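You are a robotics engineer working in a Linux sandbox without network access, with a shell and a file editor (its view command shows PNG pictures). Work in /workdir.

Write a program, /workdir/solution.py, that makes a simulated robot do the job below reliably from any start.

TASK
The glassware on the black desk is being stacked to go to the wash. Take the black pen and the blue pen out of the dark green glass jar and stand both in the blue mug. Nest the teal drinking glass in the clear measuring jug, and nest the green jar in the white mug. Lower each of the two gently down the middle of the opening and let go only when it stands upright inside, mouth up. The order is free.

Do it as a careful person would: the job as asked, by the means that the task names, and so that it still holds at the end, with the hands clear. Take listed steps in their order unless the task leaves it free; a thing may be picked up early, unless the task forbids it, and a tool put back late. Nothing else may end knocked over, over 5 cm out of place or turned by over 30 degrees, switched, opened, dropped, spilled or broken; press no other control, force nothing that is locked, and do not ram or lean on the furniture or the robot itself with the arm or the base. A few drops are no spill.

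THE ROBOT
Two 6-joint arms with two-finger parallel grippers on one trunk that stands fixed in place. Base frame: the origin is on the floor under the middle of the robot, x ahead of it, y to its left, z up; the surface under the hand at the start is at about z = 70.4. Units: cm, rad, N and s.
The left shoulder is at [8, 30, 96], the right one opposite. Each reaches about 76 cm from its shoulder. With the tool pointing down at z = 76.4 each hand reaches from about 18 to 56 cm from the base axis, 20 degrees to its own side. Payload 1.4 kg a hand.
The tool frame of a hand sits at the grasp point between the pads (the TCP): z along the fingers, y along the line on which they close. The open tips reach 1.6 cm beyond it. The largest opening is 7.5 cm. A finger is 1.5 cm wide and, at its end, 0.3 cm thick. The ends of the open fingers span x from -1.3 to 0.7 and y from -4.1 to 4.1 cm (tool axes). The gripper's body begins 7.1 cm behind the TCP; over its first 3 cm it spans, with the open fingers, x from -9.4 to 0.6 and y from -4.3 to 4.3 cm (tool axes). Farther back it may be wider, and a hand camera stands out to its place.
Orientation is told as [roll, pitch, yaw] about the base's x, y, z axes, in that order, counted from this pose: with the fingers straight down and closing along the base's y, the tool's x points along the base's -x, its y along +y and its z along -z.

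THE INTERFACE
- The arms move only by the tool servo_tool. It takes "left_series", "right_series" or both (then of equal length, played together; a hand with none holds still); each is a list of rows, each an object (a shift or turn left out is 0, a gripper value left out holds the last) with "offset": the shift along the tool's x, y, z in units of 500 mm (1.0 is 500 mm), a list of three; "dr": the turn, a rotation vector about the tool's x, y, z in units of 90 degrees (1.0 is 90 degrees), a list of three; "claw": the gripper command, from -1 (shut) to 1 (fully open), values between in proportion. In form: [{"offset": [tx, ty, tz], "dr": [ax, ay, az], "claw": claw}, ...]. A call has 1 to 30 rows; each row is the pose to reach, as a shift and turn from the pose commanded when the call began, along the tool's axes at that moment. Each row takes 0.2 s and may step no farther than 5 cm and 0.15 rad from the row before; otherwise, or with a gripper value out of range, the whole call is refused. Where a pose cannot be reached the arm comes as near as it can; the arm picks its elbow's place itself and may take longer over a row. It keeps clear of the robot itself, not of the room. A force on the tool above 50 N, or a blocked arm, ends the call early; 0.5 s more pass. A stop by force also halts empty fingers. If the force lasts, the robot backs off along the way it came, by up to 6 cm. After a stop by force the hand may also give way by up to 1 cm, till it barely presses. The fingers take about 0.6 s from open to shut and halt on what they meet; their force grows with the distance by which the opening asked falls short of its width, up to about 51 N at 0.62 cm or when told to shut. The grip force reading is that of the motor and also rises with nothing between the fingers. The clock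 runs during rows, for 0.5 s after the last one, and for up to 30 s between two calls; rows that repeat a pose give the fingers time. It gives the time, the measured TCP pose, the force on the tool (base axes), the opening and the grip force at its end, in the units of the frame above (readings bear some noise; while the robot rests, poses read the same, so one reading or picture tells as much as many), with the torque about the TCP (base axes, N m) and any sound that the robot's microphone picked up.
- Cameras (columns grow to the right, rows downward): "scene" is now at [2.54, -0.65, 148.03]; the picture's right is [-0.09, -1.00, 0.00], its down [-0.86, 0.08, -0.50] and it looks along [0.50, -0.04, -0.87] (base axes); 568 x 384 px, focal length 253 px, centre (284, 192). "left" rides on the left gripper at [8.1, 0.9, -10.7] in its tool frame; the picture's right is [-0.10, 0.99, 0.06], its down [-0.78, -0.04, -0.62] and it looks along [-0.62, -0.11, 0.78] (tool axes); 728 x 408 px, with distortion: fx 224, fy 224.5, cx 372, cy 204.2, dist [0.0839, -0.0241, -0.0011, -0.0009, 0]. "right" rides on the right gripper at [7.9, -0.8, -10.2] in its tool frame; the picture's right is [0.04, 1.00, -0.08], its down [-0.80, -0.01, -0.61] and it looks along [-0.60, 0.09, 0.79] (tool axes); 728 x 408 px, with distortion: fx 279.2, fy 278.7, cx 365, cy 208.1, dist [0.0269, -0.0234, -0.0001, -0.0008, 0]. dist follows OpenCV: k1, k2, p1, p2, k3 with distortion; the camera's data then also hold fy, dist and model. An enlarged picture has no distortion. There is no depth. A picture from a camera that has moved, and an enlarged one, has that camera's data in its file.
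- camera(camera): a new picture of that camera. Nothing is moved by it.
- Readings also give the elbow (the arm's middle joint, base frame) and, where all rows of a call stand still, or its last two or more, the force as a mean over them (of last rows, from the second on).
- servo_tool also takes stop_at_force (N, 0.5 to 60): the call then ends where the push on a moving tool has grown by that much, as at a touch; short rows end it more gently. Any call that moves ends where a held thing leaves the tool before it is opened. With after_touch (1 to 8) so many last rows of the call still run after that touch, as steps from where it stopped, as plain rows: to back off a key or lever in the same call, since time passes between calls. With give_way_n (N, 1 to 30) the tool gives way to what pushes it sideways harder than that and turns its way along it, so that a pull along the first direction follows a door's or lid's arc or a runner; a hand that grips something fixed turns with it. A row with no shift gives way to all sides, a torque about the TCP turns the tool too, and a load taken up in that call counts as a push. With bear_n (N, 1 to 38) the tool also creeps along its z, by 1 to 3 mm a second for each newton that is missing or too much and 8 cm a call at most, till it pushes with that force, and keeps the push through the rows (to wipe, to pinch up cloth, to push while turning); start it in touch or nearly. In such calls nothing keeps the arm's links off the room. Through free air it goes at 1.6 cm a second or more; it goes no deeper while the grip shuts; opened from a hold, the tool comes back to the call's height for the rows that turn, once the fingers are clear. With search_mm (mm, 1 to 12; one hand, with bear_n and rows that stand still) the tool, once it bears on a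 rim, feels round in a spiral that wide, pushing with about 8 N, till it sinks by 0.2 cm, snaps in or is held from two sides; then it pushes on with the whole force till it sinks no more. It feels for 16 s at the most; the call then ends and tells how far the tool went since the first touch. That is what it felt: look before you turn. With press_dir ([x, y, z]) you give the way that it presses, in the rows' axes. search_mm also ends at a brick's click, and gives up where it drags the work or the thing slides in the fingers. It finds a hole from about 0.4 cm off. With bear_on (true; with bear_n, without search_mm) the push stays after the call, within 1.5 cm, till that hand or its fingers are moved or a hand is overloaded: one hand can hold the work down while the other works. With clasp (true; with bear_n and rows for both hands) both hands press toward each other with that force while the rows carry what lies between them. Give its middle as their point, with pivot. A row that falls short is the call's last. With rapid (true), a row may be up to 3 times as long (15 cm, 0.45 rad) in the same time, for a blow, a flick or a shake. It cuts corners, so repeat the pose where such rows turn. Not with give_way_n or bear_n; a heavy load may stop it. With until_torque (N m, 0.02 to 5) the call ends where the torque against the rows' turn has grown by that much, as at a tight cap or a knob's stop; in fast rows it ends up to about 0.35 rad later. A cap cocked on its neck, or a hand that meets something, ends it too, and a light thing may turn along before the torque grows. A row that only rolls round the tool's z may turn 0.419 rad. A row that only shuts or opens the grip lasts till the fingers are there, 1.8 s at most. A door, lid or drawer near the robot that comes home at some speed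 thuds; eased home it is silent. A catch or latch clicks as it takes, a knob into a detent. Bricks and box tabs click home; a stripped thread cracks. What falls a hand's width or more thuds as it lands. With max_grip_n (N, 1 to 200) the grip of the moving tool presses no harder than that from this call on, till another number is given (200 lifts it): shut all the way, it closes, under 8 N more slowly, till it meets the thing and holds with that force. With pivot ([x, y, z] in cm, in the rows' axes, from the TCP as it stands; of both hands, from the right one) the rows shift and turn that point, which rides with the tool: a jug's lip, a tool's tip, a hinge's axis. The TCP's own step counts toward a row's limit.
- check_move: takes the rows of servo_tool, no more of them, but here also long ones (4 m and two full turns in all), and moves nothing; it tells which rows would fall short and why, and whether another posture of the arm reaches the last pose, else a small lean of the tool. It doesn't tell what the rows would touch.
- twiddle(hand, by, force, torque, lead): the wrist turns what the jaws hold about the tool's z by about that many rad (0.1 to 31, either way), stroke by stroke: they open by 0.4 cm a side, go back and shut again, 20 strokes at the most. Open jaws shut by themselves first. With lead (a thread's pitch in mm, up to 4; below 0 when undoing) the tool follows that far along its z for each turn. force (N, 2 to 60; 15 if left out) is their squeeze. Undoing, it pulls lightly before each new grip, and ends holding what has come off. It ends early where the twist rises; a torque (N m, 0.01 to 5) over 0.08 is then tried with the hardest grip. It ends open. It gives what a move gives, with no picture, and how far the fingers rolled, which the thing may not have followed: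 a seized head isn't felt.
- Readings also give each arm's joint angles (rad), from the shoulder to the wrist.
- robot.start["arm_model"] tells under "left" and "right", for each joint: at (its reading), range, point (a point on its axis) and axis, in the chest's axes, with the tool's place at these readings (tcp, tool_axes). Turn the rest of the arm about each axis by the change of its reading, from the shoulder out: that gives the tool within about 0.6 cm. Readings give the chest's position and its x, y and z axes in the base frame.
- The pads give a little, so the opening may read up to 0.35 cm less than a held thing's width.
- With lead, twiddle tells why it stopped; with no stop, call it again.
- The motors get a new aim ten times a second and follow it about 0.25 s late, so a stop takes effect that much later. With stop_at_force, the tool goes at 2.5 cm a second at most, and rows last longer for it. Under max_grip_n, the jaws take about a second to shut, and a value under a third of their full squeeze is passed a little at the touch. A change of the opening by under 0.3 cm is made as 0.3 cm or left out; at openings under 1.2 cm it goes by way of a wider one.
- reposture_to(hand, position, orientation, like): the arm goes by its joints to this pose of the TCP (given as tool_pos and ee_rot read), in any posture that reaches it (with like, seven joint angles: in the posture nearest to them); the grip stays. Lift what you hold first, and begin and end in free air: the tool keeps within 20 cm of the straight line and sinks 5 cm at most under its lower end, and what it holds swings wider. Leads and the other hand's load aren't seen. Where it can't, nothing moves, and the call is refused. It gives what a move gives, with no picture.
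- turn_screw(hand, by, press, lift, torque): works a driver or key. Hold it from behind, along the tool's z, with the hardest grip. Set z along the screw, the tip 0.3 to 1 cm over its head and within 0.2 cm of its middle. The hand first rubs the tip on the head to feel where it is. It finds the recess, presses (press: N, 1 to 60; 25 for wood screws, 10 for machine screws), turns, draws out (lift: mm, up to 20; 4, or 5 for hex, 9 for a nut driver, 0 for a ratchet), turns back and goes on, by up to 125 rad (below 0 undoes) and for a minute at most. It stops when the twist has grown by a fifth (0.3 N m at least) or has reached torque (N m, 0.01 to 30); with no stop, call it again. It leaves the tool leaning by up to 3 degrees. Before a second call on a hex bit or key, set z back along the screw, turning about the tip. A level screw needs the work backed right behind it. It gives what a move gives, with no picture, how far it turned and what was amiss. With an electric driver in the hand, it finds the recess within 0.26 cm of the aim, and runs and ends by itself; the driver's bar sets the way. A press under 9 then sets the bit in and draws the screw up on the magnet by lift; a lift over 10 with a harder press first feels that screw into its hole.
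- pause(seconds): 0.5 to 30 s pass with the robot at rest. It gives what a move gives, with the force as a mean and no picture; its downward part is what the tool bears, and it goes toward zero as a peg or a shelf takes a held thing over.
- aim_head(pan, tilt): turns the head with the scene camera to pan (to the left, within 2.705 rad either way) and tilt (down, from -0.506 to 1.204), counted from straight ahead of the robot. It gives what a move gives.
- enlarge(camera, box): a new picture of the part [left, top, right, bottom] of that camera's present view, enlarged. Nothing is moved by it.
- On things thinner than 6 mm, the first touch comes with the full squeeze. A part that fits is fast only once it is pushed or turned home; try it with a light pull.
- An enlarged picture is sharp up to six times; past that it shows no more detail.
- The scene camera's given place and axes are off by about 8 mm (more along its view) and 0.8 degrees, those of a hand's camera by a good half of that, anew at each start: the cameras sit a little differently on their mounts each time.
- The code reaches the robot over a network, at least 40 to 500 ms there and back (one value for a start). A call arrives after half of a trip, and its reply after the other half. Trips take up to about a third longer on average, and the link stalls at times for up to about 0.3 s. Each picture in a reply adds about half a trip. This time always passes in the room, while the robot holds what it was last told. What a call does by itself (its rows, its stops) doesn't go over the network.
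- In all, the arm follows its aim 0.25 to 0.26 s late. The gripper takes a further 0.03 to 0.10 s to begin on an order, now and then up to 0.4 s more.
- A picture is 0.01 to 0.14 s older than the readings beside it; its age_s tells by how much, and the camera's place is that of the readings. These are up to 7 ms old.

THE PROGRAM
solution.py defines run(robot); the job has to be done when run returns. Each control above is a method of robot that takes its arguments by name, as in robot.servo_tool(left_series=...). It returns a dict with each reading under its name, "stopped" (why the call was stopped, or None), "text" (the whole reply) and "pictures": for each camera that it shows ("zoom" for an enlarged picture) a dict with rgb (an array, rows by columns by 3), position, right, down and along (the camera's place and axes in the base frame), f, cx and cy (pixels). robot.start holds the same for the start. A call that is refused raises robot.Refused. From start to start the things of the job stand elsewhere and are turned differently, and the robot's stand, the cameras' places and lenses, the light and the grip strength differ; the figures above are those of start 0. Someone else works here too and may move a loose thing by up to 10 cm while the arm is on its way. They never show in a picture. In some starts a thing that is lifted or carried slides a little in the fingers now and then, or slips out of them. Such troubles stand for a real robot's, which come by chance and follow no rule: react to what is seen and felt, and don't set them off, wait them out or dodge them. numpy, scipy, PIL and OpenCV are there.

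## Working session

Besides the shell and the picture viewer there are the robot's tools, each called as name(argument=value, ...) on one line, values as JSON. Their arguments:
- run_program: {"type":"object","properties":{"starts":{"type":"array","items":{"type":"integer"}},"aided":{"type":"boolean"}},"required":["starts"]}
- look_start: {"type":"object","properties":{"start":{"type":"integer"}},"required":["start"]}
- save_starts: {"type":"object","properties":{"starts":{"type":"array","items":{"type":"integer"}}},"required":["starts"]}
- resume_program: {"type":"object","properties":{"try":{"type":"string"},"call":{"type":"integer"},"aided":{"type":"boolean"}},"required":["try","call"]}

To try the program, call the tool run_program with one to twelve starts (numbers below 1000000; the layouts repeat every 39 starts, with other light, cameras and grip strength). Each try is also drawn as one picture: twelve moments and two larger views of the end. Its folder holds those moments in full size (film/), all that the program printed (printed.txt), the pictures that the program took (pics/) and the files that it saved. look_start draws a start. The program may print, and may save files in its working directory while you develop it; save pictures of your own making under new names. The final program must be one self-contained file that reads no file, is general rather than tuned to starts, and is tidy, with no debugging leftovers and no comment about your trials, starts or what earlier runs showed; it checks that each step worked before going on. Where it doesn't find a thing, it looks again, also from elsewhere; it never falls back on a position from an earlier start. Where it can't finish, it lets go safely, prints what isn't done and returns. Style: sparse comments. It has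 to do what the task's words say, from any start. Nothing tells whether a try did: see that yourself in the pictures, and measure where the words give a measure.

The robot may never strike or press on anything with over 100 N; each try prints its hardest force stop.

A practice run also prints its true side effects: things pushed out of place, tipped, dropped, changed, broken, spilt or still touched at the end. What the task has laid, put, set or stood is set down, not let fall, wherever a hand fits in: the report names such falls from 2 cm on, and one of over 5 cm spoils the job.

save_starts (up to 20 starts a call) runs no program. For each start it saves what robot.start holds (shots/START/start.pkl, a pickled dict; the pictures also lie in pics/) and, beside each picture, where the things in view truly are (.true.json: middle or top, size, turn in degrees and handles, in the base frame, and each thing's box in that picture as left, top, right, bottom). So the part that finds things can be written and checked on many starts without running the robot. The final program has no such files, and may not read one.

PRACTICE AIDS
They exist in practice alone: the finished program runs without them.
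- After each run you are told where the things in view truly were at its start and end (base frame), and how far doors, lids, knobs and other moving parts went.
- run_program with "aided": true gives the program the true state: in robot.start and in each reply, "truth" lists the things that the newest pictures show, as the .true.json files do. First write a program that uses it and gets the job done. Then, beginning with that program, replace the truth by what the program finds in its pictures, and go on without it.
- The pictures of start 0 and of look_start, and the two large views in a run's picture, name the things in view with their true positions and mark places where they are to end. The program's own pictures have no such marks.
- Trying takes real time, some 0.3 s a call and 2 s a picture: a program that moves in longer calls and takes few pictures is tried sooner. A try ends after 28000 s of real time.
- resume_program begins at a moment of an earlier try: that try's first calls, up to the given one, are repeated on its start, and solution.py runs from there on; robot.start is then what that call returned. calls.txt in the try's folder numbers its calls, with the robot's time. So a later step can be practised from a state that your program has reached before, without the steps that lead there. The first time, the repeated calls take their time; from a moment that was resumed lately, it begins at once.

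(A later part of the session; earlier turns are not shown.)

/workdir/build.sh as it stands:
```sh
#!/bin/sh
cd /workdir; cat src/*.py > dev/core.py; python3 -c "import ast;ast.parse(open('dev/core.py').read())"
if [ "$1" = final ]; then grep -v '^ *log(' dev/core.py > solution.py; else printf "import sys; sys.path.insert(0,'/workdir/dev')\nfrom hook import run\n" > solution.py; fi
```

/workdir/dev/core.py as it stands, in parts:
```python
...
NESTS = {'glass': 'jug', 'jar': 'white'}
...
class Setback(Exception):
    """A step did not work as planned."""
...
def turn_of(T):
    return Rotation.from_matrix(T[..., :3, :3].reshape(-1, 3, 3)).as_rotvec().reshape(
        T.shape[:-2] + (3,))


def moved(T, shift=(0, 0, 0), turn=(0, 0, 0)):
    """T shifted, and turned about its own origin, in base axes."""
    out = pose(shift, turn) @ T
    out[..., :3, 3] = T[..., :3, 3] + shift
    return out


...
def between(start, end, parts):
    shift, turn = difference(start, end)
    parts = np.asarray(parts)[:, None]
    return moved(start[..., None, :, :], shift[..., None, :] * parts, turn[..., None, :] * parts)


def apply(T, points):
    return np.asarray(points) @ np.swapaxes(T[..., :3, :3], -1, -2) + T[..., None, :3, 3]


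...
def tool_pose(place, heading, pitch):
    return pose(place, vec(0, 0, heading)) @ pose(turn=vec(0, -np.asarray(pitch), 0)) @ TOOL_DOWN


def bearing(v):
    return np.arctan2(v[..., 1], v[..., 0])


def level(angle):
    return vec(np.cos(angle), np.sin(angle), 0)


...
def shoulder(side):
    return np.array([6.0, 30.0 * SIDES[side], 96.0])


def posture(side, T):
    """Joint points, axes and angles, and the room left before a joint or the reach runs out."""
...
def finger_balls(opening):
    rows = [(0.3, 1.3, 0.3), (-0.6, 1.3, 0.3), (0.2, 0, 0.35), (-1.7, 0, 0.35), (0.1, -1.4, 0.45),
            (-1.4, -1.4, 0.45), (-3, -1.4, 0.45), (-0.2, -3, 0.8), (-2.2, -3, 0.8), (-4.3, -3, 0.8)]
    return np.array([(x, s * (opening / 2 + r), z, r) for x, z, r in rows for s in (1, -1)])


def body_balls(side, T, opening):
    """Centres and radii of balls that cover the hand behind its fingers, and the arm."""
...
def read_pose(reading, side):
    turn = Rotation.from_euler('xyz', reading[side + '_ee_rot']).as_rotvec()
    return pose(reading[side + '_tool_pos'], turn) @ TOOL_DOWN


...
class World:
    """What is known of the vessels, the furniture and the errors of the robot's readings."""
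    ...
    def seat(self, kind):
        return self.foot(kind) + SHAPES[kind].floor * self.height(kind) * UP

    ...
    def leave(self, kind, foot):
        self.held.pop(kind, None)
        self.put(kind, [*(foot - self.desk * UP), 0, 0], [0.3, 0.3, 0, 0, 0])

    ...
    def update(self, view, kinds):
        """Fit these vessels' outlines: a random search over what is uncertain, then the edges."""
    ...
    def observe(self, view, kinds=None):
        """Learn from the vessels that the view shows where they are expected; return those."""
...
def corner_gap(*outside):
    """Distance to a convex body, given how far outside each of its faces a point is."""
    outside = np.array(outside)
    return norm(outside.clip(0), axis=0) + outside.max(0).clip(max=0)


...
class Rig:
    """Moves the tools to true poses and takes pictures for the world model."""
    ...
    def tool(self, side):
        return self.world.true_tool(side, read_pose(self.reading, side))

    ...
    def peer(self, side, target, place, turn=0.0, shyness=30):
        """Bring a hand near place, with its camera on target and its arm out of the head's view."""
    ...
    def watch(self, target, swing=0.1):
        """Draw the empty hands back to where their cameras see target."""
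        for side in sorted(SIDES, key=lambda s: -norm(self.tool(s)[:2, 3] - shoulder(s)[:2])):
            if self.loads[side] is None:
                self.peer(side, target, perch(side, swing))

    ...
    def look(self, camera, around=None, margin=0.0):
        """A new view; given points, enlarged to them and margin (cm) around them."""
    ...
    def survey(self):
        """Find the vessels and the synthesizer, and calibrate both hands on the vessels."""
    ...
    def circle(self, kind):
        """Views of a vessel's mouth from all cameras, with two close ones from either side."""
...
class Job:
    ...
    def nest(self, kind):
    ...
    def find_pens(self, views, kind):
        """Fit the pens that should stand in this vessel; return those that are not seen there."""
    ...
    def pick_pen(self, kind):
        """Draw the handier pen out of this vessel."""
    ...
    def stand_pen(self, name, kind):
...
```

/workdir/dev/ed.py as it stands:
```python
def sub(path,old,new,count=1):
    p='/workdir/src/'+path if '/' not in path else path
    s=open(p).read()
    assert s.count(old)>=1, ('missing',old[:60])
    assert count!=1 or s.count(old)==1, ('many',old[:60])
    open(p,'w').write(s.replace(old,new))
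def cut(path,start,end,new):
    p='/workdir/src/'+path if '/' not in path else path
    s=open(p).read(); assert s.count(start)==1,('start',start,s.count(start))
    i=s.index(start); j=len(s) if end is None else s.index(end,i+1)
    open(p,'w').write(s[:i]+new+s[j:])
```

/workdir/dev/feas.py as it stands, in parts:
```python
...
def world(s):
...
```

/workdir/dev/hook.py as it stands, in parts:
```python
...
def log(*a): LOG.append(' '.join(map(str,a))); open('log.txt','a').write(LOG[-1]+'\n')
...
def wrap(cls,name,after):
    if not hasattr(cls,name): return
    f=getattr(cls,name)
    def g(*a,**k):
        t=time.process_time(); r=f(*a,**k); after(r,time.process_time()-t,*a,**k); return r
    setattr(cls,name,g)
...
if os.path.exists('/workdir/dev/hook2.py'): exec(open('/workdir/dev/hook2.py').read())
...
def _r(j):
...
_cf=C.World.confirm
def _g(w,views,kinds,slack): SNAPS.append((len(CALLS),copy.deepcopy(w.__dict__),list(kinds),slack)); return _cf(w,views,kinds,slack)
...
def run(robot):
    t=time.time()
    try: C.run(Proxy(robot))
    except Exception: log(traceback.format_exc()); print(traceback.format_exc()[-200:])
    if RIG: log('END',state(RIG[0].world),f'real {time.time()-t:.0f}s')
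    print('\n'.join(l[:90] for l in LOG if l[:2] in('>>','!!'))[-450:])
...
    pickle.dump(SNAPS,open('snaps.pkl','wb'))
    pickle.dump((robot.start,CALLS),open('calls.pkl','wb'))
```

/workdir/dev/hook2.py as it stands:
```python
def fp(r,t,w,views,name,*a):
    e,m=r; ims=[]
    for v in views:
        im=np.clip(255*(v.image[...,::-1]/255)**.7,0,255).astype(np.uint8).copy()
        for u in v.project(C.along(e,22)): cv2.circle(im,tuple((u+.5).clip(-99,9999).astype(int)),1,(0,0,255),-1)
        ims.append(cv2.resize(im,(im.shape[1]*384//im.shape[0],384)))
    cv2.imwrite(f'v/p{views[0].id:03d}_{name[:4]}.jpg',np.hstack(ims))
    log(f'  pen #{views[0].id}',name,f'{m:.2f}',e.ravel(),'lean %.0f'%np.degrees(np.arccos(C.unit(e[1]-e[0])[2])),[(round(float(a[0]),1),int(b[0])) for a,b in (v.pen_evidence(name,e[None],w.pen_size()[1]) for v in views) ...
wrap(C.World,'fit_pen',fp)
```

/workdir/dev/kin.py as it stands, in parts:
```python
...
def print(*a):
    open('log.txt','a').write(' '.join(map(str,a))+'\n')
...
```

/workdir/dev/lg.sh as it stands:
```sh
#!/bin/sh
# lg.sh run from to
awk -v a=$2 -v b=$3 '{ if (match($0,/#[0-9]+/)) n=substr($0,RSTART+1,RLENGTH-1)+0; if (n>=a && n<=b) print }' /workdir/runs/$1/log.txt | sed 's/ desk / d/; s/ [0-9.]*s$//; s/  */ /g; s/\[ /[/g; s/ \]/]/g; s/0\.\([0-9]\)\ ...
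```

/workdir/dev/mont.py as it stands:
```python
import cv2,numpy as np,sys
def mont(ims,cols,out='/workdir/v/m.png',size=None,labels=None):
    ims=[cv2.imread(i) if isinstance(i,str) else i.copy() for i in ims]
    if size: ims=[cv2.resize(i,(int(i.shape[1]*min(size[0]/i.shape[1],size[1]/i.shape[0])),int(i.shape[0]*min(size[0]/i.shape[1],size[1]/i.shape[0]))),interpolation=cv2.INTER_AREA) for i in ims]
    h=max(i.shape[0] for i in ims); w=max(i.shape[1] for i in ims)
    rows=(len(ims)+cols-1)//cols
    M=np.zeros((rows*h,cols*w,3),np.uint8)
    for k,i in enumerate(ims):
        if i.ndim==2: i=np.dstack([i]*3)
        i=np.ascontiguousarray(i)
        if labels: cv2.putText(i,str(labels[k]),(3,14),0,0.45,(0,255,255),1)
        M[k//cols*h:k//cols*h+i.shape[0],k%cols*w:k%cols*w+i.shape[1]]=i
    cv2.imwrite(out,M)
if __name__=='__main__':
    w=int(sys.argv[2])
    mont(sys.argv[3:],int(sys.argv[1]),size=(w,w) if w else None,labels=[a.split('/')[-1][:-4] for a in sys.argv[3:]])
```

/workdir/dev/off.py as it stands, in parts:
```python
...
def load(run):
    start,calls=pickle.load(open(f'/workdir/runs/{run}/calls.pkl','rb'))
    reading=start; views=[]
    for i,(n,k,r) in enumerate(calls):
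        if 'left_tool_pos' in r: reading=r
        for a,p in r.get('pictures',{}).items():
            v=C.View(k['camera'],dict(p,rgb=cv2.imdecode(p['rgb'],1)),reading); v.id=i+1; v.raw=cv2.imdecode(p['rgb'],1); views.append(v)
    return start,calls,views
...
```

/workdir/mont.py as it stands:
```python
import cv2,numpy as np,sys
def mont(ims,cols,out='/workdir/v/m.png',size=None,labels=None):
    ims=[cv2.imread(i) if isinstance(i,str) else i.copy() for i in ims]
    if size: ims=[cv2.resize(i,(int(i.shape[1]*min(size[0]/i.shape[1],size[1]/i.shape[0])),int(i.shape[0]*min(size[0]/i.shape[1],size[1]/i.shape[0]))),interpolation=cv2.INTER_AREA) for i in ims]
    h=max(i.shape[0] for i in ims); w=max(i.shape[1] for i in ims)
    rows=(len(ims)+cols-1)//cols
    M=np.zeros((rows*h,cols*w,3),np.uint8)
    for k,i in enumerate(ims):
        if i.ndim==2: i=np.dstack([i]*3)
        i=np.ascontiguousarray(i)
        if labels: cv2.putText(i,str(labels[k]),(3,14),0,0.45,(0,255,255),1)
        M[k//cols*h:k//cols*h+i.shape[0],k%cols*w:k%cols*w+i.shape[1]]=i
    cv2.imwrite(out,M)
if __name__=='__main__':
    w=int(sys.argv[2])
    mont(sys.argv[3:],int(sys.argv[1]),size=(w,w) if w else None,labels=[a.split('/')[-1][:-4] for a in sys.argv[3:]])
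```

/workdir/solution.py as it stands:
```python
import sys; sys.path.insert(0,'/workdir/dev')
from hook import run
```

```bash
cd /workdir/dev && python3 - <<'E'
from ed import *
sub('/workdir/dev/hook.py',"SNAPS=[]\n","""SNAPS=[]; JOB=[]; JOBS={}
wrap(C.Job,'__init__',lambda r,t,j,*a:JOB.append(j))
_rec=C.Job.recover
def _r(j):
    rig={k:v for k,v in j.rig.__dict__.items() if k not in('robot','world')}
    JOBS[len(CALLS)]=pickle.dumps((j.world.__dict__,rig,{k:v for k,v in j.__dict__.items() if k not in('rig','world','troubles')})); log(f' . #{len(CALLS)} saved job')
    return _rec(j)
C.Job.recover=_r
def restore(run,call):
    w,r,d=pickle.loads(pickle.load(open(f'/workdir/runs/{run}/jobs.pkl','rb'))[call])
    def init(j,robot):
        j.rig=C.Rig.__new__(C.Rig); j.rig.__dict__.update(r); j.world=j.rig.world=C.World(); j.world.__dict__.update(w); j.rig.robot=robot
        j.troubles=(C.Setback,robot.Refused); j.__dict__.update(d); RIG.append(j.rig); JOB.append(j)
    C.Job.__init__=init; C.Rig.survey=lambda s:None
if os.path.exists('/workdir/dev/mode.py'): exec(open('/workdir/dev/mode.py').read())
""")
sub('/workdir/dev/hook.py',"    pickle.dump(SNAPS,","    pickle.dump(JOBS,open('jobs.pkl','wb'))\n    pickle.dump(SNAPS,")
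E
cat > drop.py <<'E'
# practice for the recovery: the wrapper opens the fingers part way through a carry
DROPPED=set(); ARM=[None]; RNG=np.random.default_rng()
_tr=C.Rig.travel; _sd=C.Rig.send
def tr(g,side,goal,spare=()):
    w=g.world; held=[k for k,(s,_) in w.held.items() if s==side]+[n for n,h in w.homes.items() if h==side]
    if held and held[0] in DROP and held[0] not in DROPPED: ARM[0]=held[0]
    return _tr(g,side,goal,spare)
def sd(g,side,commands,*a,**k):
    if not ARM[0]: return _sd(g,side,commands,*a,**k)
    thing=ARM[0]; ARM[0]=None; DROPPED.add(thing)
    _sd(g,side,commands[:int(len(commands)*RNG.uniform(.3,.65))],*a,**k)
    if thing in C.NESTS and TIP:
        T=g.command[side]; _sd(g,side,C.between(T,C.moved(T,(0,0,1),TIP*C.level(RNG.uniform(0,6.3))),np.arange(1,8)/7))
    g.asked[side]=4; _sd(g,side,np.array([g.command[side]]*5)); g.asked[side]=0; _sd(g,side,np.array([g.command[side]]*5))
    AFTER(g,side,thing)
    raise C.Setback('test drop of '+thing)
C.Rig.travel=tr; C.Rig.send=sd
E
cat > mode.py <<'E'
DROP=('glass','jar','blue pen','black pen'); TIP=0.5
def AFTER(g,side,thing):
    w=g.world; p=g.tool(side)[:3,3].copy(); p[2]=w.desk; g.loads[side]=None
    if thing in C.NESTS: w.held.pop(thing); w.known.remove(thing); w.leave(thing,w.seat(C.NESTS[thing]))
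    else: w.homes[thing]='blue'
    log('>> drop',thing,g.tool(side)[:3,3])
    g.watch(p); th={}
    for c in ('scene','left','right'):
        w.observe(g.look(c,p,25))
        for t in CALLS[-1][2]['truth']:
            if t['name'] in('pen','pen jar','drinking glass'): th[t['name'],tuple(t['centre'])]=t
    for t in th.values(): log('   truth',t['name'],t['centre'],t.get('tilt'),t.get('yaw'))
    me=[t for t in th.values() if t['name']==dict(jar='pen jar',glass='drinking glass').get(thing,'pen') and t.get('tilt',0)>50]
    for t in me[:1]:
        p=np.array(t['centre']); side=min(C.SIDES,key=lambda s:C.norm(p-C.shoulder(s)))
        for turn in(-.5,.5):
            g.peer(side,p,p-17*C.level(C.bearing(p-C.shoulder(side))+turn)+20*C.UP,0,0); w.observe(g.look(side,p,11))
exec(open('/workdir/dev/drop.py').read())
def work(j):
    j.rig.survey()
    def pen():
        j.find_pens(j.rig.circle('jar'),'jar'); j.pick_pen('jar')
        n=[n for n in C.PENS if j.world.homes[n] in C.SIDES][0]; j.stand_pen(n,'blue')
    for f in (lambda:j.nest('glass'),pen,pen,lambda:j.nest('jar')):
        try: f()
        except C.Setback as e: log('>>',e)
C.Job.work=work
E
sh ../build.sh
```

```text
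(no output)
```

run_program(starts=[22,23], aided=true)

```text
start 22: the program ran to its end; ended at 130 s after 76 calls; force stops 0; side effects: teal glass tipped; teal glass was dropped, not set down; picture: runs/022_start22/film.png
truly, at the start (base frame, cm): pen middle [64.1, 6.5, 76.3], turned -61.0 degrees; mug middle [45.2, 9.8, 72.9], turned 17.0 degrees; pen middle [61.6, 6.7, 76.4], turned -57.0 degrees; drinking glass middle [29.7, -23.0, 74.0], turned 56.0 degrees; measuring jug middle [29.9, -7.4, 74.7], turned -7.0 degrees; pen jar middle [63.0, 7.0, 74.2], turned -57.0 degrees; mug middle [30.3, 17.5, 72.9], turned -50.0 degrees; synthesizer high b key middle [37.9, 28.3, 77.8], turned to -0.0 degrees (shut 0.0, open 4.0); synthesizer high a sharp key middle [42.0, 28.9, 78.7], turned to -0.0 degrees (shut 0.0, open 4.0); synthesizer high a key middle [38.1, 30.5, 77.8], turned to -0.0 degrees (shut 0.0, open 4.0); synthesizer power switch middle [52.5, 26.7, 86.0], turned to -0.0 degrees (shut 0.0, open 50.0); synthesizer high g sharp key middle [42.2, 31.1, 78.7], turned to -0.0 degrees (shut 0.0, open 4.0); synthesizer high g key middle [38.4, 32.7, 77.8], turned to -0.0 degrees (shut 0.0, open 4.0); synthesizer volume knob middle [48.9, 29.9, 82.3], turned to 0.0 degrees (shut 0.0, open 270.0); orange patch cable source plug middle [56.5, 29.5, 102.1], turned -96.0 degrees; synthesizer high f sharp key middle [42.5, 33.3, 78.7], turned to -0.0 degrees (shut 0.0, open 4.0)
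truly, at the end (base frame, cm): pen middle [64.1, 6.5, 76.3], turned -61.0 degrees; mug middle [45.2, 9.8, 72.9], turned 17.0 degrees; pen middle [61.6, 6.7, 76.4], turned -57.0 degrees; drinking glass middle [38.4, -19.5, 71.3], turned 52.0 degrees; measuring jug middle [29.8, -7.4, 74.7], turned -8.0 degrees; pen jar middle [63.0, 7.0, 74.2], turned -57.0 degrees; mug middle [30.3, 17.5, 72.9], turned -50.0 degrees; computer mouse middle [32.3, -39.1, 70.1], turned -139.0 degrees; orange patch cable source plug middle [56.5, 29.5, 102.1], turned -96.0 degrees; synthesizer high a key middle [38.1, 30.5, 77.8], turned to -0.0 degrees (shut 0.0, open 4.0); synthesizer high b key middle [37.9, 28.3, 77.8], turned to -0.0 degrees (shut 0.0, open 4.0); synthesizer high g key middle [38.4, 32.7, 77.8], turned to -0.0 degrees (shut 0.0, open 4.0); synthesizer high f key middle [38.6, 34.9, 77.8], turned to -0.0 degrees (shut 0.0, open 4.0); synthesizer high a sharp key middle [42.0, 28.9, 78.7], turned to -0.0 degrees (shut 0.0, open 4.0); synthesizer high e key middle [38.9, 37.1, 77.8], turned to -0.0 degrees (shut 0.0, open 4.0); synthesizer high g sharp key middle [42.2, 31.1, 78.7], turned to -0.0 degrees (shut 0.0, open 4.0)
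truly, parts that move: synthesizer high b key turns from 0 (shut) to 4 (open) degrees: -0 at the start, -0 to -0 on the way, -0 at the end; synthesizer high a sharp key turns from 0 (shut) to 4 (open) degrees: -0 at the start, -0 to -0 on the way, -0 at the end; synthesizer high a key turns from 0 (shut) to 4 (open) degrees: -0 at the start, -0 to -0 on the way, -0 at the end; synthesizer power switch turns from 0 (shut) to 50 (open) degrees: -0 at the start, -0 to -0 on the way, -0 at the end; synthesizer high g sharp key turns from 0 (shut) to 4 (open) degrees: -0 at the start, -0 to -0 on the way, -0 at the end; synthesizer high g key turns from 0 (shut) to 4 (open) degrees: -0 at the start, -0 to -0 on the way, -0 at the end; synthesizer volume knob turns from 0 (shut) to 270 (open) degrees: 0 at the start, 0 to 0 on the way, 0 at the end; synthesizer high f sharp key turns from 0 (shut) to 4 (open) degrees: -0 at the start, -0 to -0 on the way, -0 at the end
!! #62 heard: thud
>> drop glass [ 32.53 -17.9   99.28]
>> the right arm fell short
>> the right arm fell short
>> the right arm fell short
>> the right arm fell short
>> #76 Not done: blue pen, black pen, teal glass, green jar

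start 23: the program ran to its end; ended at 278 s after 169 calls; force stops 0; side effects: pen jar tipped; pen jar was dropped, not set down; desk pen1 was dropped, not set down; desk pen2 was dropped, not set down; picture: runs/022_start23/film.png
truly, at the start (base frame, cm): pen middle [58.1, 10.4, 76.6], turned 39.0 degrees; mug middle [47.3, 14.5, 73.4], turned 57.0 degrees; pen middle [60.6, 9.0, 76.6], turned -104.0 degrees; drinking glass middle [41.7, -28.4, 75.0], turned 74.0 degrees; measuring jug middle [36.9, -12.7, 75.7], turned 103.0 degrees; pen jar middle [60.0, 10.0, 74.5], turned -44.0 degrees; mug middle [31.8, 9.5, 73.4], turned 163.0 degrees; synthesizer high b key middle [35.2, 27.8, 78.9], turned to -0.0 degrees (shut 0.0, open 4.0); synthesizer high a key middle [34.9, 30.0, 78.9], turned to -0.0 degrees (shut 0.0, open 4.0); synthesizer high a sharp key middle [39.0, 29.3, 79.8], turned to -0.0 degrees (shut 0.0, open 4.0); synthesizer high g key middle [34.6, 32.2, 78.9], turned to -0.0 degrees (shut 0.0, open 4.0); synthesizer high g sharp key middle [38.8, 31.6, 79.8], turned to -0.0 degrees (shut 0.0, open 4.0); synthesizer power switch middle [49.8, 29.6, 87.1], turned to -0.0 degrees (shut 0.0, open 50.0); synthesizer volume knob middle [45.6, 31.8, 83.4], turned to 0.0 degrees (shut 0.0, open 270.0); synthesizer high f key middle [34.4, 34.4, 78.9], turned to -0.0 degrees (shut 0.0, open 4.0); synthesizer high f sharp key middle [38.5, 33.8, 79.8], turned to -0.0 degrees (shut 0.0, open 4.0)
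truly, at the end (base frame, cm): pen middle [59.2, 5.8, 69.7], turned 86.0 degrees; mug middle [47.3, 14.5, 73.4], turned 57.0 degrees; pen middle [47.7, 6.4, 69.6], turned 111.0 degrees; drinking glass middle [36.1, -24.5, 75.0], turned 74.0 degrees; measuring jug middle [36.9, -12.7, 75.7], turned 103.0 degrees; pen jar middle [50.1, -1.3, 72.4], turned -123.0 degrees; mug middle [30.7, 9.6, 73.4], turned 160.0 degrees; memory stick middle [46.5, -18.7, 69.6], turned -20.0 degrees; orange patch cable source plug middle [53.2, 33.2, 103.3], turned -83.0 degrees; coiled data cable middle [51.0, -5.0, 69.4]; note pad middle [51.8, -26.7, 69.7], turned 74.0 degrees; synthesizer high b key middle [35.2, 27.8, 78.9], turned to -0.0 degrees (shut 0.0, open 4.0); synthesizer high a key middle [34.9, 30.0, 78.9], turned to -0.0 degrees (shut 0.0, open 4.0); synthesizer high g key middle [34.6, 32.2, 78.9], turned to -0.0 degrees (shut 0.0, open 4.0); synthesizer high f key middle [34.4, 34.4, 78.9], turned to -0.0 degrees (shut 0.0, open 4.0); synthesizer high a sharp key middle [39.0, 29.3, 79.8], turned to -0.0 degrees (shut 0.0, open 4.0)
truly, parts that move: synthesizer high b key turns from 0 (shut) to 4 (open) degrees: -0 at the start, -0 to -0 on the way, -0 at the end; synthesizer high a key turns from 0 (shut) to 4 (open) degrees: -0 at the start, -0 to -0 on the way, -0 at the end; synthesizer high a sharp key turns from 0 (shut) to 4 (open) degrees: -0 at the start, -0 to -0 on the way, -0 at the end; synthesizer high g key turns from 0 (shut) to 4 (open) degrees: -0 at the start, -0 to -0 on the way, -0 at the end; synthesizer high g sharp key turns from 0 (shut) to 4 (open) degrees: -0 at the start, -0 to -0 on the way, -0 at the end; synthesizer power switch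 turns from 0 (shut) to 50 (open) degrees: -0 at the start, -0 to -0 on the way, -0 at the end; synthesizer volume knob turns from 0 (shut) to 270 (open) degrees: 0 at the start, 0 to 0 on the way, 0 at the end; synthesizer high f key turns from 0 (shut) to 4 (open) degrees: -0 at the start, -0 to -0 on the way, -0 at the end
>> the teal glass has been moved
!! #78 heard: thud
>> drop black pen [ 53.68   8.78 109.54]
>> test drop of black pen
!! #118 heard: thud
>> drop blue pen [50.45 11.57 93.35]
>> test drop of blue pen
!! #158 heard: thud
>> drop jar [39.5  12.87 98.86]
>> test drop of jar
>> #169 Not done: blue pen, black pen, teal glass, green jar
```

```bash
cd /workdir/dev && sh lg.sh 022_start22 55 80 | grep -v -e nudge -e 'obs #'; grep -e truth -e '>> drop' ../runs/022_start23/log.txt; python3 - <<'E'
import pickle
st,calls=pickle.load(open('/workdir/runs/022_start22/calls.pkl','rb'))
for i in range(59,70):
    n,k,c=calls[i]
    if n=='servo_tool': print(i+1,c['right_tool_pos'],c['right_ee_rot'],c['right_joint angles'],[l[:200] for l in c['text'].split('\n') if not l.startswith(('left','right','chest','head','clock'))])
E
ls ../runs/022_start23/v | tail -42 | tr '\n' ' '
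```

```text
 . #56 held glass [0.87 -15.74 3.1] [1.49 0.84 -0.] [-0.37 0.3 0.09 0.04 0.02 11.89] 0.42
 route right [31. -26. 83.] [36. -26. 91.] [31. -15. 101.] [30. -9. 96.] head 0.80 pitch 0.35
!! #62 heard: thud
>> drop glass [32.53 -17.9 99.28]
 route right [33. -18. 99.] [31. -21. 101.] [29. -25. 104.] [27. -28. 106.] head 0.56 pitch 0.33
 grip #65 right 7.5 -> 7.49 0.1
 route left [23. 18. 106.] [25. 18. 106.] [26. 18. 106.] [28. 18. 106.] head -1.24 pitch 0.47
 truth pen [64.1, 6.5, 76.3] 20 -61.0
 truth pen [61.6, 6.7, 76.4] 17 -57.0
 truth drinking glass [38.4, -19.5, 71.3] 88 52.0
 truth pen jar [63.0, 7.0, 74.2] 0 -57.0
 route right [27. -28. 106.] [25. -24. 101.] [24. -20. 96.] [22. -16. 91.] head -0.18 pitch 0.49
 route right [22. -17. 92.] [24. -22. 91.] [25. -27. 91.] [27. -32. 91.] head 0.83 pitch 0.50
 . #72 resync [3.57 -11.82 -0.4] [-0.06 -0.01 0.72] 1
>> the right arm fell short
 route left [28. 18. 106.] [28. 23. 106.] [27. 27. 106.] [27. 32. 106.] head -0.60 pitch 0.70
 route right [24. -21. 92.] [25. -25. 96.] [26. -29. 101.] [27. -32. 106.] head 0.62 pitch 0.76
 . #74 resync [3.45 -11.9 14.35] [0.03 -0.25 0.52] 1
>> the right arm fell short
 route right [24. -21. 92.] [25. -25. 96.] [26. -29. 101.] [27. -32. 106.] head 0.62 pitch 0.76
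 . #75 resync [3.45 -11.9 14.35] [0.03 -0.25 0.52] 1
>> the right arm fell short
 route right [24. -21. 92.] [25. -24. 96.] [26. -26. 101.] [27. -28. 106.] head 0.83 pitch 0.62
 . #76 resync [3.6 -7.46 14.38] [0. -0.13 0.72] 1
>> the right arm fell short
>> #76 Not done: blue pen, black pen, teal glass, green jar
END blue[43.62 9.52 68.56 9.57] white[29.27 19.11 68.56 9.52] jar[63.3 7.27 68.56 12.13] jug[28.4 -7.06 68.56 13.26] real
>> drop black pen [ 53.68   8.78 109.54]
   truth pen [59.2, 5.8, 69.7] 90 86.0
   truth pen [60.5, 9.0, 76.6] 0 -104.0
   truth drinking glass [36.1, -24.5, 75.0] 0 74.0
   truth pen jar [59.9, 10.1, 74.5] 0 -44.0
>> drop blue pen [50.45 11.57 93.35]
   truth pen [59.2, 5.8, 69.7] 90 86.0
   truth pen [47.6, 6.6, 69.6] 90 112.0
   truth drinking glass [36.1, -24.5, 75.0] 0 74.0
   truth pen jar [59.9, 10.1, 74.5] 0 -44.0
>> drop jar [39.5  12.87 98.86]
   truth pen [59.2, 5.8, 69.7] 90 86.0
   truth pen [47.7, 6.4, 69.6] 90 111.0
   truth drinking glass [36.1, -24.5, 75.0] 0 74.0
   truth pen jar [50.1, -1.3, 72.4] 86 -123.0
60 [32.77, -18.08, 97.66] [0.028, -0.25, 0.693] [0.405, 0.024, 0.0, 1.799, 1.084, 1.475, -0.279] []
61 [32.62, -18.12, 98.96] [0.323, -0.642, 0.548] [0.175, -0.232, 0.0, 2.082, 0.794, 1.044, -0.346] []
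62 [32.73, -17.82, 99.44] [0.333, -0.668, 0.55] [0.175, -0.241, 0.0, 2.082, 0.78, 1.025, -0.344] ['heard: thud']
63 [32.71, -17.8, 99.45] [0.335, -0.668, 0.548] [0.175, -0.241, 0.0, 2.082, 0.78, 1.023, -0.342] []
64 [27.22, -27.69, 105.72] [-0.014, -0.381, 0.555] [0.073, -0.339, 0.0, 1.791, 1.342, 1.41, -0.452] []
65 [27.25, -27.81, 105.83] [-0.016, -0.382, 0.553] [0.066, -0.339, 0.0, 1.787, 1.344, 1.408, -0.456] []
66 [27.25, -27.81, 105.83] [-0.016, -0.382, 0.553] [0.066, -0.339, 0.0, 1.787, 1.344, 1.408, -0.456] []
70 [22.28, -15.6, 91.47] [0.059, -0.52, -0.227] [0.887, -0.401, 0.0, 2.419, 0.819, 2.004, 1.031] []
092.jpg 093.jpg 094.jpg 096.jpg 098.jpg 101.jpg 102.jpg 103.jpg 114.jpg 115.jpg 116.jpg 123.jpg 124.jpg 125.jpg 127.jpg 129.jpg 131.jpg 132.jpg 133.jpg 134.jpg 135.jpg 136.jpg 139.jpg 140.jpg 141.jpg 150.jpg 151.jpg 152.jpg 153.jpg 154.jpg 155.jpg 163.jpg 164.jpg 165.jpg 167.jpg 169.jpg p049_blac.jpg p049_blue.jpg p060_blac.jpg p092_blue.jpg p103_blue.jpg p114_blac.jpg 
```

```bash
cd /workdir/dev && python3 - <<'E'
import pickle,numpy as np,core as C
np.set_printoptions(precision=2,suppress=True,linewidth=200)
st,calls=pickle.load(open('/workdir/runs/022_start22/calls.pkl','rb'))
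for i in (71,73):
    n,k,c=calls[i]
    print(i+1,c['right_tool_pos'],c['right_ee_rot'],c['right_joint angles'],c['right_elbow'],[l[:500] for l in c['text'].split('\n') if not l.startswith(('left_','right_','chest','head','clock'))])
    P=C.posture('right',C.read_pose(c,'right')); print(P.points,P.angles,P.room)
print([j['range'] for j in st['arm_model']['right']['joints']] if 'joints' in st['arm_model']['right'] else st['arm_model']['right'])
E
cd ..; python3 dev/mont.py 3 520 runs/022_start23/v/{163,164,165,167,169}.jpg runs/022_start22/v/071.jpg
```

```text
72 [23.92, -20.55, 91.57] [0.024, -0.543, 0.087] [0.579, -0.599, 0.0, 2.538, 0.703, 1.794, 0.428] [-4.8, -37.01, 117.8] ["right hand out of reach, approached as far as the arm can: row 5 (row 5: the arm would meet the robot's body; short by 2.6 cm and 0.14 rad)", "right joints allow a turn about the tool's z of: [1.745, 0.0]"]
[[  6.   -30.    96.  ]
 [  7.67 -28.9   96.  ]
 [ -4.72 -37.04 117.84]
 [ 16.19 -23.31 114.58]
 [ 22.09 -19.44 109.99]
 [ 19.15 -21.37 108.08]] [ 0.58 -0.6   0.8   0.94 -0.23  0.43] 0.45300069221465034
74 [23.92, -20.54, 91.58] [0.024, -0.543, 0.087] [0.579, -0.599, 0.0, 2.538, 0.703, 1.794, 0.428] [-4.8, -37.01, 117.8] ["right hand out of reach, approached as far as the arm can: row 1 (row 1: the arm would meet the robot's body; short by 0.7 cm and 0.017 rad)", "right joints allow a turn about the tool's z of: [1.745, 0.0]"]
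[[  6.   -30.    96.  ]
 [  7.67 -28.9   96.  ]
 [ -4.71 -37.04 117.85]
 [ 16.19 -23.3  114.59]
 [ 22.09 -19.43 110.  ]
 [ 19.15 -21.36 108.09]] [ 0.58 -0.6   0.8   0.94 -0.23  0.43] 0.4535144687798507
{'at': [0.70075, 0.15045, 0.0, 1.56608, 1.41145, 1.56207, 0.69935], 'range': [[-2.58309, 3.01942], [-1.53589, 2.05949], [0.0, 0.0], [0.03491, 3.05433], [-1.53589, 1.53589], [0.03491, 3.10669], [-2.05949, 2.05949]], 'point': [[6.0, -30.0, -4.09], [7.53, -28.71, 0.0], [7.53, -28.71, 0.0], [10.55, -26.16, 26.1], [29.74, -9.96, 28.48], [32.84, -7.35, 21.14], [29.84, -9.85, 17.55]], 'axis': [[0.0, 0.0, 1.0], [-0.6449, 0.7643, 0.0], [0.0, 0.0, 0.0], [-0.6449, 0.7643, 0.0], [-0.6449, 0.7643, 0.0], [-0.7642, -0.6448, -0.0137], [0.0048, 0.0156, -0.9999]], 'slides': [False, False, False, False, False, False, False], 'tcp': [25.5, -9.65, 4.43], 'tool_axes': [[-1.0, -0.0015, -0.0048], [-0.0016, 0.9999, 0.0155], [0.0048, 0.0156, -0.9999]]}
```

View /workdir/v/m.png

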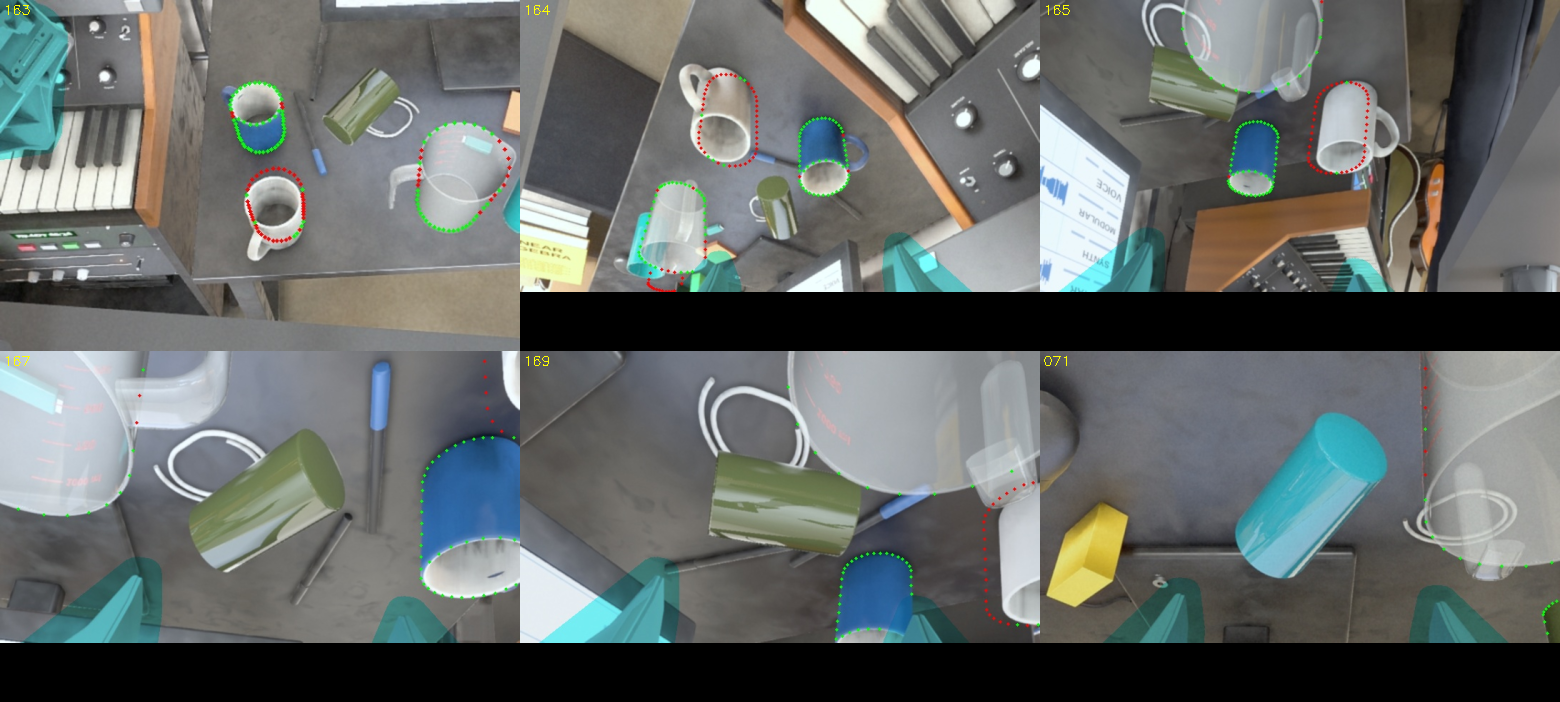

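```bash
cd /workdir/dev && python3 - <<'E'
import pickle,glob,numpy as np
np.set_printoptions(precision=2,suppress=True,linewidth=200)
E=[]
for f in sorted(glob.glob('/workdir/runs/0[12]*/calls.pkl')):
    try: st,calls=pickle.load(open(f,'rb'))
    except Exception as e: continue
    for i,(n,k,c) in enumerate(calls):
        if 'left_elbow' in c:
            for s in('left','right'): E.append([c[s+'_elbow'][0],abs(c[s+'_elbow'][1]),c[s+'_elbow'][2],c[s+'_tool_pos'][0],abs(c[s+'_tool_pos'][1]),c[s+'_tool_pos'][2],*np.array(c[s+'_joint angles'])[[1,3,4]]])
        for l in c['text'].split('\n'):
            if 'out of reach' in l: print(f.split('/')[3],i+1,l[55:170],E[-1 if l[0]=='r' else -2])
E=np.unique(np.array(E).round(1),axis=0)
print(E[:8]); d=np.linalg.norm(E[:,3:6]-(6,30,92),axis=1); print(np.c_[E,d][np.argsort(d)[:8]]); print(E[np.argsort(-E[:,7])[:8]])
E
cat > ../solution.py <<'E'
import sys; sys.path.insert(0,'/workdir/dev')
import core as C, numpy as np, pickle
def run(robot):
    T0=C.read_pose(robot.start,'right'); out=[]; rng=np.random.default_rng(0)
    while len(out)<500:
        sw=rng.uniform(-1.3,1.4); r=rng.uniform(14,34); z=rng.uniform(74,112); p=rng.uniform(-0.3,1.4); h=rng.uniform(-.7,.7)
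        T=C.tool_pose(C.shoulder('right')*(1,1,0)+r*C.level(sw)+z*C.UP,sw+h,p)
        if C.posture('right',T).room<0.02: continue
        s=C.inv(T0)@T
        t=robot.check_move(right_series=[{'offset':(s[:3,3]/50).tolist(),'dr':(C.turn_of(s)/(np.pi/2)).tolist()}])['text']
        out.append((T,t))
    pickle.dump(out,open('cm.pkl','wb'))
E
```

```text
020_start7 106 an: row 1 (row 1: the arm can't take that pose from this posture; short by 0.0 cm and 0.052 rad) [15.5, 26.49, 121.11, 43.55, 15.81, 91.23, np.float64(0.312), np.float64(1.742), np.float64(0.679)]
022_start22 72 an: row 5 (row 5: the arm would meet the robot's body; short by 2.6 cm and 0.14 rad) [-4.8, 37.01, 117.8, 23.92, 20.55, 91.57, np.float64(-0.599), np.float64(2.538), np.float64(0.703)]
022_start22 74 an: row 1 (row 1: the arm would meet the robot's body; short by 0.7 cm and 0.017 rad) [-4.8, 37.01, 117.8, 23.92, 20.54, 91.58, np.float64(-0.599), np.float64(2.538), np.float64(0.703)]
022_start22 75 an: row 1 (row 1: the arm would meet the robot's body; short by 0.7 cm and 0.017 rad) [-4.8, 37.01, 117.8, 23.92, 20.54, 91.58, np.float64(-0.599), np.float64(2.538), np.float64(0.703)]
022_start22 76 an: row 1 (row 1: the arm would meet the robot's body; short by 0.7 cm and 0.035 rad) [-4.8, 37.01, 117.8, 23.92, 20.54, 91.58, np.float64(-0.599), np.float64(2.538), np.float64(0.703)]
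[[-12.3  29.8 112.9  27.7  19.2 101.9  -0.9   2.6   0.4]
 [-12.1  28.1 113.   30.1  28.3 111.5  -0.9   2.2   0.7]
 [-10.9  29.2 114.4  30.5  22.4 114.   -0.8   2.1   0.6]
 [-10.5  28.3 114.8  27.4  31.3 106.7  -0.8   2.1   0.9]
 [-10.4  28.  114.8  27.1  31.4 106.4  -0.8   2.1   0.9]
 [-10.4  28.  114.8  27.2  31.4 106.6  -0.8   2.1   0.9]
 [-10.4  28.1 114.8  27.2  31.4 106.4  -0.8   2.1   0.9]
 [-10.4  28.1 114.9  27.3  31.4 106.4  -0.8   2.1   0.9]]
[[ -4.8   37.   117.8   23.9   20.6   91.6   -0.6    2.5    0.7   20.22]
 [ -4.8   37.   117.8   23.9   20.5   91.6   -0.6    2.5    0.7   20.27]
 [  0.7   36.4  120.3   22.3   15.6   91.5   -0.4    2.4    0.8   21.76]
 [  0.3   31.3  121.2   27.3   24.6   95.9   -0.3    2.2    1.    22.32]
 [  2.1   31.7  121.6   25.4   20.    99.    -0.2    2.     1.2   22.92]
 [  0.8   37.6  119.9   14.6    9.6   98.1   -0.4    2.2    1.    22.96]
 [ -4.4   34.9  118.7   26.1   20.4   99.6   -0.5    2.2    0.9   23.54]
 [ -3.1   25.6  119.5   26.1   31.8  105.    -0.5    2.     1.3   24.01]]
[[  0.6  34.6 120.8  34.8   8.6  96.5  -0.4   2.8  -0.6]
 [  1.9  33.5 121.3  35.    8.2  95.3  -0.3   2.8  -0.7]
 [  3.7  29.8 122.1  41.9  27.3  92.2  -0.2   2.8  -0.7]
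 [  3.6  32.1 121.9  35.5   7.8  94.2  -0.2   2.8  -0.8]
 [  3.6  32.  121.9  35.5   8.   93.7  -0.2   2.8  -0.8]
 [  3.6  32.1 121.9  35.4   8.   93.9  -0.2   2.8  -0.8]
 [ 13.6  24.6 121.4  38.1  13.2  82.2   0.3   2.8  -0.9]
 [ 14.   24.3 121.2  38.2  13.2  81.9   0.3   2.8  -1. ]]
```

run_program(starts=[0], aided=true)

```text
start 0: the program ran to its end; ended at 147 s after 500 calls; force stops 0; side effects: none; picture: runs/023_start0/film.png
truly, at the start (base frame, cm): pen middle [70.6, 7.0, 78.2], turned -122.0 degrees; mug middle [57.8, -3.1, 74.8], turned 86.0 degrees; pen middle [71.9, 4.3, 78.2], turned 84.0 degrees; drinking glass middle [41.3, -34.5, 77.0], turned 40.0 degrees; measuring jug middle [40.8, -15.0, 77.8], turned 60.0 degrees; pen jar middle [71.0, 5.8, 75.9], turned 83.0 degrees; mug middle [45.2, 10.2, 74.8], turned 10.0 degrees; synthesizer high e key middle [50.0, 29.8, 80.2], turned to -0.0 degrees (shut 0.0, open 4.0); synthesizer high f key middle [49.8, 27.6, 80.2], turned to -0.0 degrees (shut 0.0, open 4.0); synthesizer high d key middle [50.2, 32.1, 80.2], turned to -0.0 degrees (shut 0.0, open 4.0); synthesizer high g key middle [49.5, 25.3, 80.2], turned to -0.0 degrees (shut 0.0, open 4.0); synthesizer high c key middle [50.4, 34.3, 80.2], turned to -0.0 degrees (shut 0.0, open 4.0); synthesizer high a key middle [49.3, 23.1, 80.2], turned to -0.0 degrees (shut 0.0, open 4.0); synthesizer mid b key middle [50.7, 36.6, 80.2], turned to -0.0 degrees (shut 0.0, open 4.0); synthesizer high b key middle [49.1, 20.8, 80.2], turned to -0.0 degrees (shut 0.0, open 4.0); synthesizer high d sharp key middle [54.2, 30.5, 81.1], turned to -0.0 degrees (shut 0.0, open 4.0)
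truly, at the end (base frame, cm): pen middle [70.6, 7.0, 78.2], turned -122.0 degrees; mug middle [57.8, -3.1, 74.8], turned 86.0 degrees; pen middle [71.9, 4.3, 78.2], turned 84.0 degrees; drinking glass middle [41.3, -34.5, 77.0], turned 40.0 degrees; measuring jug middle [40.8, -15.0, 77.8], turned 60.0 degrees; pen jar middle [71.0, 5.8, 75.9], turned 83.0 degrees; mug middle [45.2, 10.2, 74.8], turned 10.0 degrees; synthesizer high e key middle [50.0, 29.8, 80.2], turned to -0.0 degrees (shut 0.0, open 4.0); synthesizer high f key middle [49.8, 27.6, 80.2], turned to -0.0 degrees (shut 0.0, open 4.0); synthesizer high d key middle [50.2, 32.1, 80.2], turned to -0.0 degrees (shut 0.0, open 4.0); synthesizer high g key middle [49.5, 25.3, 80.2], turned to -0.0 degrees (shut 0.0, open 4.0); synthesizer high c key middle [50.4, 34.3, 80.2], turned to -0.0 degrees (shut 0.0, open 4.0); synthesizer high a key middle [49.3, 23.1, 80.2], turned to -0.0 degrees (shut 0.0, open 4.0); synthesizer mid b key middle [50.7, 36.6, 80.2], turned to -0.0 degrees (shut 0.0, open 4.0); synthesizer high b key middle [49.1, 20.8, 80.2], turned to -0.0 degrees (shut 0.0, open 4.0); synthesizer high d sharp key middle [54.2, 30.5, 81.1], turned to -0.0 degrees (shut 0.0, open 4.0)
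truly, parts that move: synthesizer high e key turns from 0 (shut) to 4 (open) degrees: -0 at the start, -0 to -0 on the way, -0 at the end; synthesizer high f key turns from 0 (shut) to 4 (open) degrees: -0 at the start, -0 to -0 on the way, -0 at the end; synthesizer high d key turns from 0 (shut) to 4 (open) degrees: -0 at the start, -0 to -0 on the way, -0 at the end; synthesizer high g key turns from 0 (shut) to 4 (open) degrees: -0 at the start, -0 to -0 on the way, -0 at the end; synthesizer high c key turns from 0 (shut) to 4 (open) degrees: -0 at the start, -0 to -0 on the way, -0 at the end; synthesizer high a key turns from 0 (shut) to 4 (open) degrees: -0 at the start, -0 to -0 on the way, -0 at the end; synthesizer mid b key turns from 0 (shut) to 4 (open) degrees: -0 at the start, -0 to -0 on the way, -0 at the end; synthesizer high b key turns from 0 (shut) to 4 (open) degrees: -0 at the start, -0 to -0 on the way, -0 at the end
```

```bash
cd /workdir/dev && python3 - <<'E'
import pickle,numpy as np,core as C,re,collections
np.set_printoptions(precision=1,suppress=True,linewidth=200)
D=pickle.load(open('/workdir/runs/023_start0/cm.pkl','rb'))
print(collections.Counter(re.sub(r'[-\d.]+','#',t.split('\n')[0])[:150] for T,t in D).most_common(6))
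T=np.array([d[0] for d in D]); bad=np.array(['meet' in d[1] for d in D]); P=C.posture('right',T)
cen,rad=C.body_balls('right',T,7.5); fb=C.finger_balls(7.5); cen=np.concatenate([cen[:,:12],C.apply(T,fb[:,:3])],1); rad=np.r_[rad[:12],fb[:,3]]
box=(C.corner_gap(cen[...,0]-15,abs(cen[...,1])-40,cen[...,2]-90.5)-rad).min(1)
root=(C.norm(cen-P.points[:,[1]],axis=-1)-rad).min(1)
axis=(C.norm(cen[...,:2]-(6,-30),axis=-1)-rad).min(1)
cam=C.apply(T,[[8.2,-.9,-12.2]])[:,0]
R=np.c_[box,root,axis,cam,P.angles[:,0]]
print('bad, box>0',bad.sum()); print(R[bad&(box>0)])
ok=~bad&(box>0); print('ok'); print(R[ok][np.argsort(root[ok])[:6]])
st,calls=pickle.load(open('/workdir/runs/022_start22/calls.pkl','rb')); T=C.read_pose(calls[71][2],'right'); cen,rad=C.body_balls('right',T,7.5); print(cen[11],C.norm(cen[11]-C.posture('right',T).points[1])-2.3)
st,calls=pickle.load(open('/workdir/runs/020_start7/calls.pkl','rb')); print(calls[103][2]['left_joint angles'],calls[105][2]['left_joint angles'])
E
sh lg.sh 020_start7 102 108 | grep -v 'obs #'
```

```text
[('every row is in reach', 425), ("right hand would fall short: row # (row #: the arm would meet the robot's body; short by # cm and # rad; no clear posture reaches the last pose from h", 73), ("right hand would fall short: row # (row #: the arm would meet the robot's body; short by # cm and # rad; another posture of the arm reaches the last p", 2)]
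bad, box>0 75
[[  8.6   4.4   1.7   3.8 -33.3 102.1  -1.4]
 [  7.5   3.7   3.9  11.  -26.3 100.3   0.8]
 [  4.3   1.6   0.7   8.9 -30.3  99.8  -0.2]
 [  4.6   3.7   5.1   1.5 -24.1  97.8   1.7]
 [  1.   15.9  14.2  17.9 -41.4  85.   -0.8]
 [  5.4   3.2   4.5  10.5 -35.1  98.2  -0.5]
 [  0.7  16.9  15.3  18.  -17.1  84.8   0.8]
 [  5.7   4.2   3.2  11.4 -31.  101.4   0.1]
 [  1.    3.6   4.8  10.  -24.1  95.9   0.1]
 [  1.9   3.1   4.7  12.3 -32.9  94.7  -0. ]
 [  1.4   1.6   3.2  10.7 -32.9  94.2  -0.5]
 [  1.6  13.2  11.7   4.7 -43.9  83.7  -1.4]
 [  6.1   4.6  -0.7   7.5 -29.6 102.7  -0.5]
 [  1.7  -0.4  -0.2   5.7 -32.1  97.1  -1. ]
 [  6.1   1.4   0.8   8.8 -28.9  99.1  -0.4]
 [  3.2   2.9   4.7  12.2 -33.4  96.   -0.1]
 [ 10.5   5.   -0.4   7.8 -29.5 103.3   0.3]
 [  1.4   0.6   0.1   6.9 -27.8  94.2   0.1]
 [  3.    3.4   5.1  12.  -34.4  97.6  -0.4]
 [  6.1   2.1   3.   11.3 -29.9  98.9  -0. ]
 [  2.4  18.2  15.6  16.7 -44.4  83.   -0.9]
 [  0.2   2.2   3.1  10.2 -26.7  93.    0.8]
 [  1.    4.2   5.8  13.2 -33.8  93.8  -0.5]
 [  0.9   2.8   3.8   9.5 -35.   95.    0.1]
 [  5.1   2.3   3.4   6.3 -24.3  98.6   1.2]
 [  0.8   4.3   5.4   2.7 -23.   97.8   1.3]
 [  0.3  15.7  11.3  17.6 -37.1  82.   -0.6]
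 [  4.3   0.2  -0.2   6.7 -32.   97.3  -0.1]
 [  3.8   2.3   4.3  10.6 -25.3  96.6   0.8]]
ok
[[  0.1   4.    5.4  13.7 -29.2  96.2   0.8]
 [  7.    4.2   5.   13.3 -31.   99.8  -0. ]
 [  5.3   4.6   5.8  11.3 -23.8  98.8   0.5]
 [  4.    4.7   6.6  14.8 -31.   96.8  -0.1]
 [  1.3   4.9   6.5  14.1 -26.5  97.2   0.9]
 [  5.2   5.1   6.4  14.3 -32.4  98.   -0.9]]
[ 10.8 -22.9  97.8] 4.680763139570048
 . #102 nudge -1 -1 -2 | -5 -6 -12 | 22 19 5 | -32 -32 -22 | 0 2 7 | -2 -2 -1 [0.09 0.06 0.18]
 . #102 descend [0.09 0.06 0.18] [-0.64 -0.25 -0.95] [5.5, 2.0, 0.3]
 . #105 held glass [0.12 0.11 -0.21] [0.2 -0.06 0.] [-0.46 0.19 -0.78 0.01 0.01 13.48] 0.38
 . #106 resync [0.68 0.22 0.99] [0.02 -0.04 0.] 1
 grip #106 right 1.38 -> 1.37 0.1
 . #107 nudge 0 2 -2 | -13 4 -26 | -49 -124 30 | 62 101 -30 | 0 0 -0 | -0 1 -1 [0.99 0.48 1.45]
 . #108 nudge -2 -4 -1 | -33 -16 -30 | -98 -155 30 | 150 170 -30 | -0 2 -3 | -1 -1 -1 [0.86 0.26 1.05]
 route right [45. -14. 99.] [39. -19. 101.] [33. -25. 104.] [27. -30. 106.] head 0.66 pitch 0.60Traceback (most recent call last):
  File "<stdin>", line 15, in <module>
KeyError: 'left_joint angles'
```

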